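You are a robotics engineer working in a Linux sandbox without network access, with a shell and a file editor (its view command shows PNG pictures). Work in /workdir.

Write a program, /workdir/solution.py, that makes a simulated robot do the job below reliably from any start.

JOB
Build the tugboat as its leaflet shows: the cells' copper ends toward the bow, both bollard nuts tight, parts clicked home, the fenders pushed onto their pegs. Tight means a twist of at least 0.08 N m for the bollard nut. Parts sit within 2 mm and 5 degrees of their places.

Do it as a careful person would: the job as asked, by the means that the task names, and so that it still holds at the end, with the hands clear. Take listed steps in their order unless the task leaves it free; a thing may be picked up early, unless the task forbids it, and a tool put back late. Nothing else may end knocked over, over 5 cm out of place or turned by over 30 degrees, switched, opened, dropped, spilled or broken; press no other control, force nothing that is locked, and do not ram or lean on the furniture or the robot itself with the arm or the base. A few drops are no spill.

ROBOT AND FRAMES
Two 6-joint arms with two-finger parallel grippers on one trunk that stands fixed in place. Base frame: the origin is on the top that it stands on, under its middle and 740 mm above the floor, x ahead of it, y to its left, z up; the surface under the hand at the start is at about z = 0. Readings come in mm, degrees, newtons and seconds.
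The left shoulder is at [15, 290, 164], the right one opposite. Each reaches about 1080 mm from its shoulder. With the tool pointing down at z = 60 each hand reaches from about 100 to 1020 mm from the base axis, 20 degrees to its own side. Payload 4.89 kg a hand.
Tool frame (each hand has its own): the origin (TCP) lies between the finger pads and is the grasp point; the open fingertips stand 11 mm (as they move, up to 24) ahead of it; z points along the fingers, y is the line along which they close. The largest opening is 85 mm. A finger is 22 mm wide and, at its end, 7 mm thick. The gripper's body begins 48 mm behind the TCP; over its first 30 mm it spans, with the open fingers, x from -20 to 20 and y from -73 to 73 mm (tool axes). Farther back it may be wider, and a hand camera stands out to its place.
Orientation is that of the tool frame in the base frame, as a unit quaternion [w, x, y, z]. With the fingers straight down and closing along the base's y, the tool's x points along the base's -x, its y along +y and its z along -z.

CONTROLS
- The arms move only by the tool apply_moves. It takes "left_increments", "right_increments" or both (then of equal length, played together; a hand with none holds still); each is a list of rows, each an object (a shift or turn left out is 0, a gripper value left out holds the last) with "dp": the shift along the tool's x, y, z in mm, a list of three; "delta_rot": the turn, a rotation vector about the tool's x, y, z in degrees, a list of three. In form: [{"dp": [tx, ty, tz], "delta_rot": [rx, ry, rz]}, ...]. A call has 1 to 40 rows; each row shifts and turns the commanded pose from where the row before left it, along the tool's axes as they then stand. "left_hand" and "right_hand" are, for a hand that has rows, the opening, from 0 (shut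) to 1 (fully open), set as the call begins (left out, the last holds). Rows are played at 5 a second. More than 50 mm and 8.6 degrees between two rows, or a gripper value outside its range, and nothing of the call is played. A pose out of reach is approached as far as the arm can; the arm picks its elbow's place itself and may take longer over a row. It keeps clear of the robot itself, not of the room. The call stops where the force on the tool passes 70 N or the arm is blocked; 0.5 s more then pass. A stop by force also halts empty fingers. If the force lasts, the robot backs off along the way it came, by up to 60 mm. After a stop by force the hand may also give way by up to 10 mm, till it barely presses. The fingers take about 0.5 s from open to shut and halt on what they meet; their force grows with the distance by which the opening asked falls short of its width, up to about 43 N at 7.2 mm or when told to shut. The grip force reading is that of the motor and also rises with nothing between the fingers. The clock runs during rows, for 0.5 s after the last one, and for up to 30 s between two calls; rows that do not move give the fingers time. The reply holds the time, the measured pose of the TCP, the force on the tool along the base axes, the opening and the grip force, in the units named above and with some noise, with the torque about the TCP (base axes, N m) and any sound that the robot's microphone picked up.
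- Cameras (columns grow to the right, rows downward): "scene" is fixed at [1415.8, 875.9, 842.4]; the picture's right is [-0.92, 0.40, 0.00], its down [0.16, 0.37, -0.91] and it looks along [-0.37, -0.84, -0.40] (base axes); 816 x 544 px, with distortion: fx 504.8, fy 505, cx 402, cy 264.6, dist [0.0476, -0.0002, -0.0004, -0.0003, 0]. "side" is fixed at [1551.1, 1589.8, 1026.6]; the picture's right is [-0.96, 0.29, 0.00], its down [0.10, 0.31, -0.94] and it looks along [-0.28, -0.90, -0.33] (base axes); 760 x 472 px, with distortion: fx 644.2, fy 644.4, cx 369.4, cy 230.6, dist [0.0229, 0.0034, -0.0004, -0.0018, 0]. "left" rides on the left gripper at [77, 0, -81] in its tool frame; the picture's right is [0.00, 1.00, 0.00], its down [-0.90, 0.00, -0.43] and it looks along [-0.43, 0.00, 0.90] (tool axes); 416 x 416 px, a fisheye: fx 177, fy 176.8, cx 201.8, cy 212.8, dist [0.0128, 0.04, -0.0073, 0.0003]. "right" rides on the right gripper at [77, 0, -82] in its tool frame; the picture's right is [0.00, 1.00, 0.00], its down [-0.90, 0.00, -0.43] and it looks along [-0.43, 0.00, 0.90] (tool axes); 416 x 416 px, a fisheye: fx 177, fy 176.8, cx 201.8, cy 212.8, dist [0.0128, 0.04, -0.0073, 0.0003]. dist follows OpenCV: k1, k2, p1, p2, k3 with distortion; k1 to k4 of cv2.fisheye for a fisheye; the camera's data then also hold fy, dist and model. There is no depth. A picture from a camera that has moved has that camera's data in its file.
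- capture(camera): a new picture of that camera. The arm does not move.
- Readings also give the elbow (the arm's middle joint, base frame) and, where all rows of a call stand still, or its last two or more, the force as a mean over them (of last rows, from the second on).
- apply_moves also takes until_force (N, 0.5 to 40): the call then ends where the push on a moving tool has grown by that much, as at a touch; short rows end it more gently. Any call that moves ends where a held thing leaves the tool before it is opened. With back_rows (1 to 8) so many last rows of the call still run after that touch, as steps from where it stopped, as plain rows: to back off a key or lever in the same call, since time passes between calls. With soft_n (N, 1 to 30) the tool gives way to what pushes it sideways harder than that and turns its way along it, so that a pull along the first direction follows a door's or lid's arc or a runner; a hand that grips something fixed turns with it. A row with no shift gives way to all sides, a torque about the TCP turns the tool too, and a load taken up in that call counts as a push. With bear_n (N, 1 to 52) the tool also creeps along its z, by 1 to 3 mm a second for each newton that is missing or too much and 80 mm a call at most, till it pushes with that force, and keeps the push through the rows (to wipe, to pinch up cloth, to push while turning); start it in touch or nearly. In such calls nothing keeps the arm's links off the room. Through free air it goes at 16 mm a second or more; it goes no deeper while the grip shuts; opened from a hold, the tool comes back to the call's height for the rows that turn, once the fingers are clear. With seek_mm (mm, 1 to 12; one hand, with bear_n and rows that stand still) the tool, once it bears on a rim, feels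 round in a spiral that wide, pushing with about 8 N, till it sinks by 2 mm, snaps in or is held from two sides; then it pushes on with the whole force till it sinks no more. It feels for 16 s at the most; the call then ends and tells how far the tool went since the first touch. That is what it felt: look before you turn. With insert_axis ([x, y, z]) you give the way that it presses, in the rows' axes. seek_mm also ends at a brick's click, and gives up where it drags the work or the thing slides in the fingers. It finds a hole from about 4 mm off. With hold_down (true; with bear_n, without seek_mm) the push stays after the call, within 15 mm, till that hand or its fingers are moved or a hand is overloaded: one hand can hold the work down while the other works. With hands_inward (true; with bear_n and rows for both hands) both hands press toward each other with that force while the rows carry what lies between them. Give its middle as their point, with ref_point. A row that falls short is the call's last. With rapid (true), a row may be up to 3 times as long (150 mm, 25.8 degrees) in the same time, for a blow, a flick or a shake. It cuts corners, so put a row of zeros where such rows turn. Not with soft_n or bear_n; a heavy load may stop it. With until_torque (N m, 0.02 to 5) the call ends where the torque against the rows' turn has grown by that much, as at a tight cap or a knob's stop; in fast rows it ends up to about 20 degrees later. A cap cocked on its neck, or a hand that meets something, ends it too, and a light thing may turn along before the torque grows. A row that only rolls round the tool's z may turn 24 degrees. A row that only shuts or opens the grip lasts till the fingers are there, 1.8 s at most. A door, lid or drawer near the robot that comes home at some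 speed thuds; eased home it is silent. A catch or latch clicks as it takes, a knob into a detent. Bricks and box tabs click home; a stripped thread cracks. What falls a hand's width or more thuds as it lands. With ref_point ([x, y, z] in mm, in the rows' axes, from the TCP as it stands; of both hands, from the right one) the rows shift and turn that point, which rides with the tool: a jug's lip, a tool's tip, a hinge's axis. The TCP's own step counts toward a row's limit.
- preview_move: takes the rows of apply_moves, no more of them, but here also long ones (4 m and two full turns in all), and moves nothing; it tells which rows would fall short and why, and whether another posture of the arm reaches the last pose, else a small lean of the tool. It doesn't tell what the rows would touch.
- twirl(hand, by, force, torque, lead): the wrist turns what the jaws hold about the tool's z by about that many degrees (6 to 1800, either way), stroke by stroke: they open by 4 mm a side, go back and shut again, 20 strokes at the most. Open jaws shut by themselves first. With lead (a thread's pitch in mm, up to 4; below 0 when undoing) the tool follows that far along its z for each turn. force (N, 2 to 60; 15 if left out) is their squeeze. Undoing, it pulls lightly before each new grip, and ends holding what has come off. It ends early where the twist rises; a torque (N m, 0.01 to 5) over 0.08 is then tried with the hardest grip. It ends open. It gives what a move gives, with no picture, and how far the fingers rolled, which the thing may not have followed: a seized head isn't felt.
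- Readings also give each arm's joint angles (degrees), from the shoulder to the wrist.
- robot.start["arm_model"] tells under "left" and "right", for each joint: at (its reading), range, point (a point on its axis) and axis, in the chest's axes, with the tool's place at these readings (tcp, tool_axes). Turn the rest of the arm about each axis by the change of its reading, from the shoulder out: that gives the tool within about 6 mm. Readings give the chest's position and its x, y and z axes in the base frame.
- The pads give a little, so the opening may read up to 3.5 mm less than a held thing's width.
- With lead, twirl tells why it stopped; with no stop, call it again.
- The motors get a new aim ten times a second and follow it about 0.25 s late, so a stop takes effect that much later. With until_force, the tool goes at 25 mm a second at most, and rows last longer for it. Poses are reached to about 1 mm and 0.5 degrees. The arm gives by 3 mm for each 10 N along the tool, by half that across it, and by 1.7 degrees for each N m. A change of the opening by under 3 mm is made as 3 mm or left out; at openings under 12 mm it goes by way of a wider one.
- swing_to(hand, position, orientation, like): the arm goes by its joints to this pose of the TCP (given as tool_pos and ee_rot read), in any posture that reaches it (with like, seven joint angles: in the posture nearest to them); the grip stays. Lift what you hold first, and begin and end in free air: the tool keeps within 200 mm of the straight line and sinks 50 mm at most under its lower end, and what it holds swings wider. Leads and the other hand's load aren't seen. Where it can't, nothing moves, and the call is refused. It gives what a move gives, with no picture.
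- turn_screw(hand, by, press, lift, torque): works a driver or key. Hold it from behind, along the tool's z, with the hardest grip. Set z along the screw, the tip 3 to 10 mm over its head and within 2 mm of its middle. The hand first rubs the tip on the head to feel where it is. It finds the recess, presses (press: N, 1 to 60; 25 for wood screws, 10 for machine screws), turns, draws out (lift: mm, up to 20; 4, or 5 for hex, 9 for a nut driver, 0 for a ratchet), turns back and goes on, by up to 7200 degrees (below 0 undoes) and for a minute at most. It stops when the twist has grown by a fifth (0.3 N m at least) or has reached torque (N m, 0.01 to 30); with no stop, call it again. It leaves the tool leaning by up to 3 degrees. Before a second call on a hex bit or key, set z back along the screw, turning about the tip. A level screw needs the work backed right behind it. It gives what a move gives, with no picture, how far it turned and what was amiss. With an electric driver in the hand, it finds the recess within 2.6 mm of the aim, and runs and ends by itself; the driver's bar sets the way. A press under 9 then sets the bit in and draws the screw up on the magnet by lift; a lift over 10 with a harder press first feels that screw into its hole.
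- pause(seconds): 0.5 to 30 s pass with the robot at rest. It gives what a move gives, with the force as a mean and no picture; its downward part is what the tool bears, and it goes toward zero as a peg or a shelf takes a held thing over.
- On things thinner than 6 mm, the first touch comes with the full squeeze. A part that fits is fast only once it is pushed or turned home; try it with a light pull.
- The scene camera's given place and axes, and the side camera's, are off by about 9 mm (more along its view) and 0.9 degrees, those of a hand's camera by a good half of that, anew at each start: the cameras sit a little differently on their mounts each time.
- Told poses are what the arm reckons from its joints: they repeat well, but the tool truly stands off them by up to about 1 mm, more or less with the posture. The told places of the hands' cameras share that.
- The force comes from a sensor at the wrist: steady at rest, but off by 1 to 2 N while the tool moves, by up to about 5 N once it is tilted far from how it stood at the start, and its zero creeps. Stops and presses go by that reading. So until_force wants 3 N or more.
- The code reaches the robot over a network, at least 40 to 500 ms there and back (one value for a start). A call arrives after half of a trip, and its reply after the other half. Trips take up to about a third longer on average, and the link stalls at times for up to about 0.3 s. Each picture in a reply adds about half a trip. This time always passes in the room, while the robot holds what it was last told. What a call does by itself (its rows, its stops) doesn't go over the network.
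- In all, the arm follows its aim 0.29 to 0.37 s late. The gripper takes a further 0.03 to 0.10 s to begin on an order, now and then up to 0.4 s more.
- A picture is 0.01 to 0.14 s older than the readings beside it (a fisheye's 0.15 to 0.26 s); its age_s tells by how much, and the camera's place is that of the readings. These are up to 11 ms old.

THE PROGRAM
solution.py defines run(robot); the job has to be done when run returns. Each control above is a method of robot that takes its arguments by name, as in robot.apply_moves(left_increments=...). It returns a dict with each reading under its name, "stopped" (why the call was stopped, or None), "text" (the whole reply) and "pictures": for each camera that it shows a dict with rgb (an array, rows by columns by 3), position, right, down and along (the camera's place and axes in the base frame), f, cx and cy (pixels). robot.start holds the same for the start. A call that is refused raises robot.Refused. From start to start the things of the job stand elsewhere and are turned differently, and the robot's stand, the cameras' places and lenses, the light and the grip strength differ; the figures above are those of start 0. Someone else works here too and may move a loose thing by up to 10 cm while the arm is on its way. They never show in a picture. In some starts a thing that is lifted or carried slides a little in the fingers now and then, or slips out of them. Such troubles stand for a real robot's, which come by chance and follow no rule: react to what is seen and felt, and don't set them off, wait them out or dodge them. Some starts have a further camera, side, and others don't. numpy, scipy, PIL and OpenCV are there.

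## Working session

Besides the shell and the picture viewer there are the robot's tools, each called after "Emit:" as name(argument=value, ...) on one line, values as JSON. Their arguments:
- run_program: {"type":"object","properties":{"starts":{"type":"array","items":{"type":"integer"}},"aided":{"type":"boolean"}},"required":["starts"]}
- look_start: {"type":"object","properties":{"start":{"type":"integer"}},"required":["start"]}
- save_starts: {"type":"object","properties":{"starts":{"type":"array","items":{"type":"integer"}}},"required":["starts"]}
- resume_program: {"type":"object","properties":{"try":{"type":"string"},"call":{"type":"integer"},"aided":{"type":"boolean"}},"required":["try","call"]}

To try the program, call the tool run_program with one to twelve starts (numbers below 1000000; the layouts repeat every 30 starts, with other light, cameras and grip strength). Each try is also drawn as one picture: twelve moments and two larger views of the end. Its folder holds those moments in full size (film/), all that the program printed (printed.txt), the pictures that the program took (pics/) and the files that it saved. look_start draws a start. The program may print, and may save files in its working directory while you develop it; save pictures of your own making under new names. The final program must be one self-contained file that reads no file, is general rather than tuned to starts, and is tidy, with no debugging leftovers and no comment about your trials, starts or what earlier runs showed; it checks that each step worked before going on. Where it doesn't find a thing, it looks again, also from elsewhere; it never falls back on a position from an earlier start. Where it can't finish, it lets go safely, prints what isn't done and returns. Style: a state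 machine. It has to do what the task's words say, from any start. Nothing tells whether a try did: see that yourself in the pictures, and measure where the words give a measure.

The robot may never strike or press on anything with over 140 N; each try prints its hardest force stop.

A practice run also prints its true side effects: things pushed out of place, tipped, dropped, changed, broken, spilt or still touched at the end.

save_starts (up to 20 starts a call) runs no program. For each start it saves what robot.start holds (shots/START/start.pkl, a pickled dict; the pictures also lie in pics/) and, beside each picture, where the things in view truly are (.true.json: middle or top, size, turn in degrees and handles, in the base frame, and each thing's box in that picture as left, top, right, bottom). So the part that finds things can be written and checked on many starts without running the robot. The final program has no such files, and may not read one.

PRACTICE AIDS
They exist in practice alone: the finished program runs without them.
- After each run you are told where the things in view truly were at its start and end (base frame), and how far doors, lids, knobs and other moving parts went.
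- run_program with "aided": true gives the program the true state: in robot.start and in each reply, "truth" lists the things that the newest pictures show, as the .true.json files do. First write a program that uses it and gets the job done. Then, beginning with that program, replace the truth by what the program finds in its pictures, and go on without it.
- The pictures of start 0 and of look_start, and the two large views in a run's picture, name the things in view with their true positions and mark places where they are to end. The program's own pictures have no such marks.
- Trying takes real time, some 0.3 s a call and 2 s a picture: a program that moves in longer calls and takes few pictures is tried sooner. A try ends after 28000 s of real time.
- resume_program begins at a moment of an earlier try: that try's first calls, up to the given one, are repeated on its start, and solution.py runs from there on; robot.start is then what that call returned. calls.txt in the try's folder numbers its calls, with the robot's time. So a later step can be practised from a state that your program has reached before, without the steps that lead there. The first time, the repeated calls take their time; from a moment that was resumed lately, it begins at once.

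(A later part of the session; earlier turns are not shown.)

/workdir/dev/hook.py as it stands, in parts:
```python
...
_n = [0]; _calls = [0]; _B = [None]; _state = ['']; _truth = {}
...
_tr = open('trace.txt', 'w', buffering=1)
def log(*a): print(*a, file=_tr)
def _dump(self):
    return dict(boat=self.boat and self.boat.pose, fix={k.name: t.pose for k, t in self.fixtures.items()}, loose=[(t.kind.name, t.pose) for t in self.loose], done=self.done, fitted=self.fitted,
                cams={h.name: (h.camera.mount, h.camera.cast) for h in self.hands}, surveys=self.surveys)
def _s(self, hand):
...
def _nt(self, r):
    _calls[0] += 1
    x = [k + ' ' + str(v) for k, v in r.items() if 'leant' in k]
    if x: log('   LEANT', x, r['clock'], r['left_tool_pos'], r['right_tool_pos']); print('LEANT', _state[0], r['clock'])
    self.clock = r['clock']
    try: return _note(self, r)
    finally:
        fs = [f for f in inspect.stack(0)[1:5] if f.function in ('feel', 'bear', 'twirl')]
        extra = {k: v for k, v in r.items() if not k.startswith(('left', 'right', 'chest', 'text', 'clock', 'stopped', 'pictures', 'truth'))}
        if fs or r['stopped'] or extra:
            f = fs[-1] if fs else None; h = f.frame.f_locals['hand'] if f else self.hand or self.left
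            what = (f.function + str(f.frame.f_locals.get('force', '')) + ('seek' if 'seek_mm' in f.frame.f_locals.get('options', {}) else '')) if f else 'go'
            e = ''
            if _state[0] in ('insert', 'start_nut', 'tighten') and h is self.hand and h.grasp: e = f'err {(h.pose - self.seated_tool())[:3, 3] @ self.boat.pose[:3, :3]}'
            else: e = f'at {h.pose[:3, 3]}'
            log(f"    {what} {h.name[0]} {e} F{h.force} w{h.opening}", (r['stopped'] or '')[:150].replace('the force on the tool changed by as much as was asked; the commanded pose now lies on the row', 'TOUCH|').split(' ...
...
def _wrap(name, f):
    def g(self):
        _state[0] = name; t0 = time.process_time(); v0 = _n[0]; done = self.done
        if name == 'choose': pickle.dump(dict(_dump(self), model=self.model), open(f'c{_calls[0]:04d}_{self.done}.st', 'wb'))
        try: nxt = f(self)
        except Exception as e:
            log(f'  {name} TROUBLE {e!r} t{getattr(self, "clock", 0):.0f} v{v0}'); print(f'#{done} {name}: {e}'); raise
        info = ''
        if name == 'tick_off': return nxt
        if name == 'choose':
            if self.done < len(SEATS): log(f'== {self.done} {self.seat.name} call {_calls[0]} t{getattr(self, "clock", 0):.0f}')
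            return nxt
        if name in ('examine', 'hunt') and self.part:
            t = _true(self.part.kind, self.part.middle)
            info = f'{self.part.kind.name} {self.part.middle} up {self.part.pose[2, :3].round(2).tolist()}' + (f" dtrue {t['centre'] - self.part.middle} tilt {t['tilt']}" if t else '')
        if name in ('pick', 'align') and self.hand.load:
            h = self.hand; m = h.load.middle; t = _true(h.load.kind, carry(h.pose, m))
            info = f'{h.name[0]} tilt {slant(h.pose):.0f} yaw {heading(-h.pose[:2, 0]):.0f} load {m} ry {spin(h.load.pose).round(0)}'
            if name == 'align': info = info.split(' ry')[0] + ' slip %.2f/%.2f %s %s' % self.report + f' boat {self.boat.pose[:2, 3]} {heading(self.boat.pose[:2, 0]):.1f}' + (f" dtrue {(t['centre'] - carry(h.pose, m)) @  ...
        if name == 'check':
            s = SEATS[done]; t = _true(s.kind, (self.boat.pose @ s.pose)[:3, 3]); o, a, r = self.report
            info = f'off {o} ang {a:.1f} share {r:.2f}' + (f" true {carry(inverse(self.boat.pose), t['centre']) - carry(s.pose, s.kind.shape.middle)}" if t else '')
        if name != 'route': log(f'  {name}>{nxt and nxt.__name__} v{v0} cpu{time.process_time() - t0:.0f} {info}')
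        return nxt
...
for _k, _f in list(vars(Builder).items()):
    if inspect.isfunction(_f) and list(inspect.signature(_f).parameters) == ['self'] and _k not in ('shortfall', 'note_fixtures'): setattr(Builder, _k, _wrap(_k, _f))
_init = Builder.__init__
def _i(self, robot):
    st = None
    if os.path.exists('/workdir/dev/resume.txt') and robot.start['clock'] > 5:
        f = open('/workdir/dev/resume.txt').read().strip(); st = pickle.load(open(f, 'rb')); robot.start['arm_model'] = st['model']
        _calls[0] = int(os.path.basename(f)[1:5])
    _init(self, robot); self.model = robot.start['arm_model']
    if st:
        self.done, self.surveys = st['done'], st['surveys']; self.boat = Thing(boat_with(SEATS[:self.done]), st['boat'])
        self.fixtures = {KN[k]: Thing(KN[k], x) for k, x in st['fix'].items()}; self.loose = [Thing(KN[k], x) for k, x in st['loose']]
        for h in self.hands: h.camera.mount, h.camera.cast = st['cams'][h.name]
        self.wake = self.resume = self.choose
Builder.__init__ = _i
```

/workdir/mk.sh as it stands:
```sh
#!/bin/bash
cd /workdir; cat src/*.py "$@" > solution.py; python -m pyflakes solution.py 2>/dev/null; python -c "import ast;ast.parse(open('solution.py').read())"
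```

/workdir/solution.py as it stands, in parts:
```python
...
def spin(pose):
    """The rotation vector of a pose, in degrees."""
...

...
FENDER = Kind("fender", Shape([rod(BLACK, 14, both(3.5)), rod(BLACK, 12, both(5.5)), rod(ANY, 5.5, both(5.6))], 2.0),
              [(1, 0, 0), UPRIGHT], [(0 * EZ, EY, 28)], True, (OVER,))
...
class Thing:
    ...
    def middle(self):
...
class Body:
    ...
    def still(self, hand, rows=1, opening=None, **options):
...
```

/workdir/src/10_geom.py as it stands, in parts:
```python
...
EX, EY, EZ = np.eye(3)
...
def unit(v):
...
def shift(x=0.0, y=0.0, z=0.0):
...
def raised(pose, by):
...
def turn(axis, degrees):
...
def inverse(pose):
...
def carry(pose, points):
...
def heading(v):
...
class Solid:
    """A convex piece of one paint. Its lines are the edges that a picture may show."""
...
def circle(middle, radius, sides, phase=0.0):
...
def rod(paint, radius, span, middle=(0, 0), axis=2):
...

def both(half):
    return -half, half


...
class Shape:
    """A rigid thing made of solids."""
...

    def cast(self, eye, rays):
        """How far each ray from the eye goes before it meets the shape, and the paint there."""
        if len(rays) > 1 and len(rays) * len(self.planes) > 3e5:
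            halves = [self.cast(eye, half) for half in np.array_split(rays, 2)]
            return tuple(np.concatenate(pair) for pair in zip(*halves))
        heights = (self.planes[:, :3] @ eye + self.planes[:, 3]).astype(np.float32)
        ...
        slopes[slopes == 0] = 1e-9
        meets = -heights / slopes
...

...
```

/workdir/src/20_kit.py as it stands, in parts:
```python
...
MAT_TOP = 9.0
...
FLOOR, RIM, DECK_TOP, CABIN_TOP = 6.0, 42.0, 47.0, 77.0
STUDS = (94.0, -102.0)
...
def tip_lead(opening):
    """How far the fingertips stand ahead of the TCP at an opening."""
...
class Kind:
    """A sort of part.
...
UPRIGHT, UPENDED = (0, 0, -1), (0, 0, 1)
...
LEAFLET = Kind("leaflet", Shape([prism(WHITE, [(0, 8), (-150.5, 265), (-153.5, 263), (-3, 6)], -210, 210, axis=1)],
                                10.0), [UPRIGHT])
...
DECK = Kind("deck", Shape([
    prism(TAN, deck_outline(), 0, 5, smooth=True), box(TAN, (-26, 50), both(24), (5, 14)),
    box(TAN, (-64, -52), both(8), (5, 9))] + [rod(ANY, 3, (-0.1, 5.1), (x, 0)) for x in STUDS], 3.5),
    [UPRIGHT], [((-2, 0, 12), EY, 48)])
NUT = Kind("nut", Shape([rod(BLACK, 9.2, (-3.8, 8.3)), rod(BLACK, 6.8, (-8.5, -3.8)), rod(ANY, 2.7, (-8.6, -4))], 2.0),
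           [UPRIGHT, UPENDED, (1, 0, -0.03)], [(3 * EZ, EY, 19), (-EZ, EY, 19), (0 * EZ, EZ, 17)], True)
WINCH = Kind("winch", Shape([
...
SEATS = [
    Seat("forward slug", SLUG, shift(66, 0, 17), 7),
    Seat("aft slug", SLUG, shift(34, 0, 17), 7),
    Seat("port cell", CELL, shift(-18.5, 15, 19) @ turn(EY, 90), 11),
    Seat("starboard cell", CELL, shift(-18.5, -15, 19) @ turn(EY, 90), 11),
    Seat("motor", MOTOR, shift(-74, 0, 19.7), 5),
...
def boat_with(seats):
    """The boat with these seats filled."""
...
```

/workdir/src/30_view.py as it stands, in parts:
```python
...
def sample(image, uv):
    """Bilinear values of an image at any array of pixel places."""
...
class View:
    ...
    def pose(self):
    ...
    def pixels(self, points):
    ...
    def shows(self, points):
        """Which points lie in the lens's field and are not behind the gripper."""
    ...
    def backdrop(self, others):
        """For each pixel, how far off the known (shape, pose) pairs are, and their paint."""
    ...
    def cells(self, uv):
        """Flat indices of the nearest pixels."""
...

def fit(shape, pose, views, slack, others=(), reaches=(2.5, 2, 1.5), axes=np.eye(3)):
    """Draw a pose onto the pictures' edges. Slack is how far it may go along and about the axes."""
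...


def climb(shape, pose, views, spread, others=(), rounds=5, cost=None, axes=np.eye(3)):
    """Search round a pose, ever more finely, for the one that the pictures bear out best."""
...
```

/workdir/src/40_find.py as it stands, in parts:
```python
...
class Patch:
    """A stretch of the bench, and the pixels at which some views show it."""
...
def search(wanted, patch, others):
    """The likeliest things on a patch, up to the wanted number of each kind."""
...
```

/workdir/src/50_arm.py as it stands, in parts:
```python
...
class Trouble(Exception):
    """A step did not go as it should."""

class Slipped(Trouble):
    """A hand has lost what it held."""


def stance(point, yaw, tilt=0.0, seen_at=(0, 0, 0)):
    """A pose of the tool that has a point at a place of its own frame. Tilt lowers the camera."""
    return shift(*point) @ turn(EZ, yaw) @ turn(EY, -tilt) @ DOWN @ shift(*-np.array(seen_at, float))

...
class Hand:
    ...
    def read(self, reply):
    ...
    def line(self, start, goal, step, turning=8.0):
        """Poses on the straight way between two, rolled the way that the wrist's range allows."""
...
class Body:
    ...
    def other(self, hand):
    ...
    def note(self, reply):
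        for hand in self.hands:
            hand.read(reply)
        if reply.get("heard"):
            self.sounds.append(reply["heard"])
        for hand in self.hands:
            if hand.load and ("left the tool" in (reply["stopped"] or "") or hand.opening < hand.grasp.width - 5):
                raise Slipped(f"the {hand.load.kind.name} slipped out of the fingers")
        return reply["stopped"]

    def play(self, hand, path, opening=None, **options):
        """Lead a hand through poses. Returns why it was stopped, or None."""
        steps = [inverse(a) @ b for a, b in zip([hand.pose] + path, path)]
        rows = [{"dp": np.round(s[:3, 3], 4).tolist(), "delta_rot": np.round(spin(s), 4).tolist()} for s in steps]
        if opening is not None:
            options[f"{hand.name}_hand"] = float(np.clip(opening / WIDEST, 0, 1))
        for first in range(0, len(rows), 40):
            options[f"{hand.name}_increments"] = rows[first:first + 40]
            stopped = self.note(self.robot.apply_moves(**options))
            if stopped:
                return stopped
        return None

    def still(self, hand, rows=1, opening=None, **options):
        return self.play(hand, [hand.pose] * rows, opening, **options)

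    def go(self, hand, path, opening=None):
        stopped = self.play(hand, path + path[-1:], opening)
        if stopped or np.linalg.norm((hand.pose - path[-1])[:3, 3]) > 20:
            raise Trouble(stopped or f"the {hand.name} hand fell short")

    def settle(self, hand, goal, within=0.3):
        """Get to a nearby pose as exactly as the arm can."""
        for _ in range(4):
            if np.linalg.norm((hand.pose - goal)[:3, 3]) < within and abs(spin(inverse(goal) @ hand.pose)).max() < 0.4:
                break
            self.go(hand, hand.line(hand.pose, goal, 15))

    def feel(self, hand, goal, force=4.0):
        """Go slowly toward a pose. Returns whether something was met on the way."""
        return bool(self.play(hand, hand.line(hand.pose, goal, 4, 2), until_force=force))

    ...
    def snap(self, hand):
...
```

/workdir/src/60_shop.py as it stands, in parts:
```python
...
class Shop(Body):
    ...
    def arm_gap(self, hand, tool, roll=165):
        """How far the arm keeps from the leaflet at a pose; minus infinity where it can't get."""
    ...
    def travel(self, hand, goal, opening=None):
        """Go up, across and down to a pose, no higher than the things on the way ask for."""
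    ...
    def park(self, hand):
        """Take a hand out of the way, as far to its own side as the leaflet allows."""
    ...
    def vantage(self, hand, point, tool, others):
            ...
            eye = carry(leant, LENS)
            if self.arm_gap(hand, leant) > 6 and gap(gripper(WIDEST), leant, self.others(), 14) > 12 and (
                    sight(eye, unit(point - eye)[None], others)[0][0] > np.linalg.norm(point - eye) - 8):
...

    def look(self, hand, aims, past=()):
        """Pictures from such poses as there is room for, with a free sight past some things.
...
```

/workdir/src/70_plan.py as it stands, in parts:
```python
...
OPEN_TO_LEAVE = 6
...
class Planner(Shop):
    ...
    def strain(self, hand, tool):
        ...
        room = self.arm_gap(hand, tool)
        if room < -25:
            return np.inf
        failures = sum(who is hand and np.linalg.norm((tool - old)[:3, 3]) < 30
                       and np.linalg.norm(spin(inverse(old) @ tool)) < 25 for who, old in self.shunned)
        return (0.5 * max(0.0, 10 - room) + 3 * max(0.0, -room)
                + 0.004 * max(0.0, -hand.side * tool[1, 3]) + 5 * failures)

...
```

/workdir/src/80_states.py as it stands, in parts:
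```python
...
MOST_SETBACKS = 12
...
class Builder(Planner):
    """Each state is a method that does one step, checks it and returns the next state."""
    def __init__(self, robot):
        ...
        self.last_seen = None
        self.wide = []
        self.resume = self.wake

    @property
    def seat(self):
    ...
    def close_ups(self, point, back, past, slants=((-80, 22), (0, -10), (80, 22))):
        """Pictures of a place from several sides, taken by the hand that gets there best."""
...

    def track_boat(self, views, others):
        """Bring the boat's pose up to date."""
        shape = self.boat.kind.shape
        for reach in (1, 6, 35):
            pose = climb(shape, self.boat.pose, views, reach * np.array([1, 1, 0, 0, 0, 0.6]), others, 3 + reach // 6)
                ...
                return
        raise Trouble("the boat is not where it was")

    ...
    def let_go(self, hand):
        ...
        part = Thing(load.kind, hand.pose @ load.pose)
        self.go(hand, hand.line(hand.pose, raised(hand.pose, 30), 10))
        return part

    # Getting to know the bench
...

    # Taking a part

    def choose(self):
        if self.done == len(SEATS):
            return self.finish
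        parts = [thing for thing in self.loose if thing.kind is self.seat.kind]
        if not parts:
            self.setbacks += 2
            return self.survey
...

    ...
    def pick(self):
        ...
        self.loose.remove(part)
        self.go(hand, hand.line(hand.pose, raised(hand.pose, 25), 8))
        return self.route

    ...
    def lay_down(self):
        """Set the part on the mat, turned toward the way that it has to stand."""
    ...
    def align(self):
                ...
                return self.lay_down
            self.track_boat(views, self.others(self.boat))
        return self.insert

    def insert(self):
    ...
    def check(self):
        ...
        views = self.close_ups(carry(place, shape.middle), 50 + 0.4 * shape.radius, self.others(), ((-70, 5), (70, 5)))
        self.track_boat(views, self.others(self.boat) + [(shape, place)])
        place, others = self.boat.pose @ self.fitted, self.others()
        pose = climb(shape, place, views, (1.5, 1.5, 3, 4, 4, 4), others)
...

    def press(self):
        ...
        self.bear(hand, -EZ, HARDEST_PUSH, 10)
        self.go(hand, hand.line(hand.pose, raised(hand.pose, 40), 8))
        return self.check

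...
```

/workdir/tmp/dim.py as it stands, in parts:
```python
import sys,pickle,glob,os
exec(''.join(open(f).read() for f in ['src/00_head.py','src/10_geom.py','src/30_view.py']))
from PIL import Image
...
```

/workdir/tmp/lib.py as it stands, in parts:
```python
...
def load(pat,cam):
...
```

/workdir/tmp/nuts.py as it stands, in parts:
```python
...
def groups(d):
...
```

```bash
cd /workdir
python - <<'E'
def sub(p,a,b,n=1):
    s=open(p).read();assert s.count(a)>=1,(p,a);open(p,'w').write(s.replace(a,b) if n==0 else s.replace(a,b,n))
K='src/20_kit.py'
sub(K,'''NUT = Kind("nut", Shape([rod(BLACK, 9.2, (-3.8, 8.3)), rod(BLACK, 6.8, (-8.5, -3.8)), rod(ANY, 2.7, (-8.6, -4))], 2.0),
           [UPRIGHT, UPENDED, (1, 0, -0.03)],''','''NUT = Kind("nut", Shape([cone(BLACK, (9.05, 8), (7, 8.3)), rod(BLACK, 9.05, (-3.8, 7)), rod(BLACK, 6.6, (-8.4, -3.8)),
                         rod(ANY, 2.5, (-8.5, -4))], 2.0),
           [UPRIGHT, UPENDED, (1, 0, -0.05)],''')
G='src/10_geom.py'
sub(G,'''def both(half):''','''def cone(paint, radii, span):
    foot, top = (np.insert(circle((0, 0), radius * 1.012, 16), 2, level, axis=1) for radius, level in zip(radii, span))
    return Solid(paint, np.vstack([foot, top]), [np.vstack([top, top[:1]])])


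def both(half):''')
sub(G,'''    def cast(self, eye, rays):''','''    def faces(self, points):
        """The number of the plane that each point of the surface lies in."""
        heights = points @ self.planes[:, :3].T + self.planes[:, 3]
        owners = np.searchsorted(self.starts, np.arange(len(self.planes)), side="right") - 1
        inmost = np.maximum.reduceat(heights, self.starts, axis=1).argmin(1)
        return np.where(owners == inmost[:, None], heights, -np.inf).argmax(1)

    def cast(self, eye, rays):''')
V='src/30_view.py'
sub(V,'''def fit(shape, pose, views,''','''def blotchiness(shape, pose, views, middle, reach, others):
    """How uneven the pictures' colours are within each face of a placed shape, and in the ground round it."""
    disc = np.array([uv for uv in itertools.product(np.linspace(-reach, reach, 64), repeat=2) if np.hypot(*uv) < reach])
    total = 0.0
    for view in views:
        sideways = unit(np.cross(middle - view.eye, view.pose[:3, 1]))
        points = middle + disc @ np.array([sideways, np.cross(unit(middle - view.eye), sideways)])
        points = points[view.shows(points)]
        uv, eye, rays = view.pixels(points), carry(inverse(pose), view.eye), unit(points - view.eye) @ pose[:3, :3]
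        behind, labels = (layer[view.cells(uv)] for layer in view.backdrop(others))
        depths, labels = shape.cast(eye, rays)[0], labels.astype(int)
        met = depths < behind + 4
        labels[met] = NOTHING + 1 + shape.faces(eye + rays[met] * depths[met, None])
        colours = np.log(sample(view.smooth, uv) + 15)
        colours += 6 * (colours - colours.mean(1, keepdims=True))
        means = np.column_stack([np.bincount(labels, channel) / np.bincount(labels).clip(1) for channel in colours.T])
        total += np.log(np.linalg.norm(colours - means[labels], axis=1).sum() + 1)
    return total


def fit(shape, pose, views,''')
A='src/50_arm.py'
sub(A,'''class Slipped(Trouble):
    """A hand has lost what it held."""
''','''class Slipped(Trouble):
    """A hand has lost what it held."""


class Strayed(Trouble):
    """The boat is not where it was."""
''')
sub(A,'''    def feel(self, hand, goal, force=4.0):''','''    def lift(self, hand, by):
        """Draw a hand straight up, also from where it bears on something."""
        goal = raised(hand.pose, by)
        for _ in range(2):
            if goal[2, 3] - hand.pose[2, 3] > 3:
                self.play(hand, hand.line(hand.pose, goal, 8) + [goal])

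    def feel(self, hand, goal, force=4.0):''')
S='src/60_shop.py'
sub(S,'self.arm_gap(hand, leant) > 6','self.arm_gap(hand, leant) > 8')
P='src/70_plan.py'
sub(P,'''        if room < -25:
            return np.inf
''','''        if room < 4:
            return np.inf
''')
sub(P,'''        return (0.5 * max(0.0, 10 - room) + 3 * max(0.0, -room)
                + 0.004 * max(0.0, -hand.side * tool[1, 3]) + 5 * failures)''','''        across = -hand.side * tool[1, 3]
        return max(0.0, 15 - room) + 0.004 * max(0.0, across) + 0.05 * max(0.0, across - 200) + 8 * failures''')
T='src/80_states.py'
sub(T,'''        self.wide = []
        self.resume = self.wake
''','''        self.wide, self.leaflet_home = [], None
        self.resume = self.wake
        self.ending = iter((self.set_down, self.put_leaflet_back, self.finish, None))
''')
sub(T,'''    def track_boat(self, views, others):
        """Bring the boat's pose up to date."""
        shape = self.boat.kind.shape
        for''','''    def track_boat(self, views, shape, others):
        """Bring the boat's pose up to date."""
        for''')
sub(T,'raise Trouble("the boat is not where it was")','raise Strayed("the boat is not where it was")')
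sub(T,'''        self.go(hand, hand.line(hand.pose, raised(hand.pose, 30), 10))
        return part
''','''        self.lift(hand, 30)
        return part

    def slide_leaflet(self, to):
        """Push the leaflet along its length with shut fingers till it stands at some y, and see that it does."""
        leaflet = self.fixtures[LEAFLET]
        for _ in range(3):
            by = to - leaflet.pose[1, 3]
            if abs(by) < 15:
                return
            hand, start = self.right if by > 0 else self.left, leaflet.pose
            edge = start @ shift(-45, hand.side * 210, 83) @ turn(EY, 35)
            tool = edge @ stance((0, 0, 0), -90 * hand.side, 15, (-11, 0, tip_lead(0) - 15))
            leaflet.pose = start if by > 0 else shift(y=by) @ start
            self.park(self.other(hand))
            leaflet.pose = start
            self.travel(hand, shift(y=15 * hand.side) @ tool, 0)
            self.feel(hand, shift(y=by) @ tool, 25)
            leaflet.pose = shift(y=(hand.pose - tool)[1, 3]) @ start
            self.go(hand, hand.line(hand.pose, shift(20, 20 * hand.side, 10) @ hand.pose, 10))
            views = self.look(hand, [((x, leaflet.pose[1, 3] + hand.side * y, 300), 0, -30) for x, y in ((460, 150), (500, 0))])
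            for rough in (1, 1, 0.4):
                leaflet.pose = climb(LEAFLET.shape, leaflet.pose, views, rough * np.array([12, 8, 0, 0, 0, 4]))
        raise Trouble("the leaflet does not slide")
''')
sub(T,'''    # Taking a part

    def choose(self):
        if self.done == len(SEATS):
            return self.finish
        parts = [thing for thing in self.loose if thing.kind is self.seat.kind]
        if not parts:
''','''    def hindered(self):
        """Whether the leaflet keeps the arm of that side from a part or from an end of the boat."""
        places = [thing.middle for thing in self.loose] + list(carry(self.boat.pose, [(x, 0, RIM) for x in STUDS]))
        return any(-np.inf < self.arm_gap(self.left if place[1] > 0 else self.right, stance(place + 20 * EZ, 0)) < 10
                   for place in places if place[0] > self.boat.pose[0, 3] - 20)

    def make_room(self):
        """Slide the leaflet midway between the arms, where it is in the way of neither."""
        self.leaflet_home = self.fixtures[LEAFLET].pose[1, 3]
        self.slide_leaflet(0)
        return self.choose

    def find_boat(self):
        """Seek the boat round the place where it was, from high up."""
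        hand, (x, y), views = self.hand, self.boat.pose[:2, 3], []
        for dx, dy in ((40, -70), (120, 0), (40, 70)):
            self.travel(hand, stance((x + dx, y + dy, 300), 0))
            views.append(self.snap(hand))
        others = self.others(self.boat)
        for boat in search({self.boat.kind: 1}, Patch(views, (x, y), (150, 150), others), others):
            self.boat.pose = shift(*boat.pose[:2, 3], MAT_TOP) @ turn(EZ, heading(boat.pose[:2, 0]))
            return self.route if hand.load else self.resume
        raise Strayed("the boat is nowhere to be seen")

    # Taking a part

    def choose(self):
        if self.done == len(SEATS):
            return next(self.ending)
        parts = [thing for thing in self.loose if thing.kind is self.seat.kind]
        if self.leaflet_home is None and (self.hindered() or not parts):
            return self.make_room
        if not parts:
''')
sub(T,'''        self.go(hand, hand.line(hand.pose, raised(hand.pose, 25), 8))
''','''        self.lift(hand, 25)
''')
sub(T,'self.track_boat(views, self.others(self.boat))','self.track_boat(views, self.boat.kind.shape, self.others(self.boat))')
sub(T,'''        self.go(hand, hand.line(hand.pose, raised(hand.pose, 30), 10))
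        self.go(helper, helper.line(helper.pose, raised(helper.pose, 30), 10))
''','''        self.lift(hand, 30)
        self.lift(helper, 30)
''')
sub(T,'''        self.track_boat(views, self.others(self.boat) + [(shape, place)])
''','''        if seat.kind is DECK:
            self.track_boat(views, boat_with(SEATS[:self.done + 1]).shape, self.others(self.boat))
        else:
            self.track_boat(views, self.boat.kind.shape, self.others(self.boat) + [(shape, place)])
''')
sub(T,'''        self.go(hand, hand.line(hand.pose, raised(hand.pose, 40), 8))
        return self.check''','''        self.lift(hand, 30)
        return self.check''')
s=open(T).read();s=s[:s.index('        for hand in self.hands:\n            if hand.pose[2, 3] < 200')]+'''        for hand in self.hands:
            if hand.pose[2, 3] < 200:
                self.lift(hand, 40)
        return self.lay_down if self.hand and self.hand.load else self.resume

    def after(self, trouble):
        """The state that follows a step that went wrong."""
        self.setbacks += 1
        if isinstance(trouble, Slipped):
            self.last_seen = carry(self.hand.pose, self.hand.load.middle)
            self.hand.load, self.resume = None, self.hunt
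        return self.find_boat if isinstance(trouble, Strayed) else self.recover

    def set_down(self):
        """Lower what is still held onto a free place of the mat, or else where the hand is."""
        hand = self.hand
        if hand and hand.load:
            try:
                self.lay_down()
            except Trouble:
                self.feel(hand, raised(hand.pose, -hand.pose[2, 3]))
                self.play(hand, [hand.pose] * 2, hand.opening + OPEN_TO_LEAVE)
                hand.load = None
                self.lift(hand, 60)
        return next(self.ending)

    def put_leaflet_back(self):
        if self.leaflet_home is not None:
            self.slide_leaflet(self.leaflet_home)
        return next(self.ending)

    def finish(self):
        if self.done < len(SEATS):
            print("Not done:", ", ".join(seat.name for seat in SEATS[self.done:]))
        for hand in self.hands:
            self.park(hand)
        return None


def run(robot):
    builder = Builder(robot)
    state = builder.wake
    while state:
        try:
            state = state()
        except (Trouble, robot.Refused) as trouble:
            state = builder.after(trouble)
        if builder.setbacks > MOST_SETBACKS and state and not builder.winding_up:
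            state = builder.wind_up
'''
open(T,'w').write(s)
E
grep -n "ending" src/80_states.py
```

```text
22:        self.ending = iter((self.set_down, self.put_leaflet_back, self.finish, None))
188:            return next(self.ending)
456:        return next(self.ending)
461:        return next(self.ending)
```

```bash
cd /workdir && python - <<'E'
def sub(p,a,b,n=1):
    s=open(p).read();assert s.count(a)>=1,(p,a);open(p,'w').write(s.replace(a,b) if n==0 else s.replace(a,b,n))
T='src/80_states.py'
sub(T,'''        self.ending = iter((self.set_down, self.put_leaflet_back, self.finish, None))
''','')
sub(T,'''            return next(self.ending)
        parts =''','''            return None
        parts =''')
s=open(T).read();s=s[:s.index('    def set_down(self):')]+'''    def set_down(self):
        """Lower what is still held onto a free place of the mat, or else where the hand is."""
        hand = self.hand
        if hand and hand.load:
            try:
                self.lay_down()
            except Trouble:
                self.feel(hand, raised(hand.pose, -hand.pose[2, 3]))
                hand.load = None
                self.still(hand, 2, hand.opening + OPEN_TO_LEAVE)
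                self.lift(hand, 60)

    def put_leaflet_back(self):
        if self.leaflet_home is not None:
            self.slide_leaflet(self.leaflet_home)

    def withdraw(self):
        for hand in self.hands:
            self.park(hand)


def run(robot):
    builder = Builder(robot)
    state = builder.wake
    while state and builder.setbacks <= MOST_SETBACKS:
        try:
            state = state()
        except (Trouble, robot.Refused) as trouble:
            state = builder.after(trouble)
    for state in (builder.set_down, builder.put_leaflet_back, builder.withdraw):
        try:
            state()
        except (Trouble, robot.Refused) as trouble:
            print(f"Not done ({state.__name__}): {trouble}.")
    if builder.done < len(SEATS):
        print("Not fitted:", ", ".join(seat.name for seat in SEATS[builder.done:]))
'''
open(T,'w').write(s)
H='dev/hook.py'
sub(H,"; print('LEANT', _state[0], r['clock'])","; _tally['LEANT'] += 1")
sub(H,"; print(f'#{done} {name}: {e}'); raise","; _tally[f'{done}{name}'] += 1; raise")
sub(H,"def log(*a)","_tally = Counter()\ndef log(*a)")
sub(H,"'stopped', 'pictures', 'truth'))}","'stopped', 'pictures', 'truth', 'hardest', 'stops so'))}")
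sub(H,"('shortfall', 'note_fixtures')","('shortfall', 'note_fixtures', 'hindered')")
sub(H,"surveys=self.surveys)","surveys=self.surveys, home=self.leaflet_home)")
sub(H,"        self.wake = self.resume","        self.leaflet_home = st.get('home')\n        self.wake = self.resume")
sub(H,"        if name == 'check':","        if name in ('make_room', 'put_leaflet_back', 'calibrate'): L = self.fixtures[LEAFLET].pose; info = f'leaflet {L[:2, 3]} {spin(L)[2]:.1f}'\n        if name == 'check':")
open(H,'a').write('''_run = run
def run(robot):
    _run(robot); print('troubles', dict(_tally))
''')
open('dev/e6.py','w').write('''
def _tour(self):
    if self.leaflet_home is None and self.hindered(): return self.make_room
    _state[0] = 'tour'
    for part in sorted(self.loose, key=lambda p: p.middle[1]):
        if part.kind in (DECK,) or (part.kind is FENDER and part.middle[2] > 25 and _tally['f']): continue
        _tally['f'] += part.kind is FENDER
        v0 = _n[0]
        try: self.close_ups(part.middle, 28 + 0.9 * part.kind.shape.radius, self.others(part))
        except Trouble as e: log('TROUBLE', e)
        log('TOUR', part.kind.name, v0, _n[0], part.middle)
Builder.choose = _tour
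''')
E
./mk.sh dev/hook.py dev/e6.py && python -c "import ast;ast.parse(open('solution.py').read())"; rm -f dev/resume.txt; python - <<'E'
import glob,json,numpy as np
for i in range(30):
    T={}
    for f in glob.glob(f'/workdir/shots/{i}/pics/*.true.json'):
        j=json.load(open(f));j=j if isinstance(j,list) else j.get('things',j.get('truth'))
        for t in j: T[t['name']]=t
    print(i,' '.join(f"{k.split()[-1][:5]}{t['tilt']}" for k,t in T.items() if t['tilt']>5 and 'cell' not in k and not('fender' in k and 85<t['tilt']<95)))
E
```

```text
0 winch94 smoke90
1 cabin9
2 winch94 smoke90
3 smoke90
4 winch94 smoke90
5 winch94
6 motor25 cabin9 winch93 smoke90
7 slug90 motor31 nut84 winch94 smoke90
8 cabin14 winch94 smoke90
9 slug90 nut180 winch94 smoke90
10 winch94 smoke90
11 motor26 nut84 cabin9 winch94 smoke90
12 winch94 smoke90
13 slug90 motor90 winch94 smoke90
14 slug90 winch70
15 winch180 smoke90
16 winch94 smoke90
17 winch94 wheel19 smoke90
18 winch94
19 slug90 winch93
20 winch94 smoke90
21 slug90 winch90 smoke91
22 winch90 smoke90
23 slug90 winch90 smoke90
24 slug90 winch94 wheel16 smoke90
25 winch110
26 motor27 winch111 smoke91
27 winch94 smoke90
28 winch94 smoke89
29 winch108
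```

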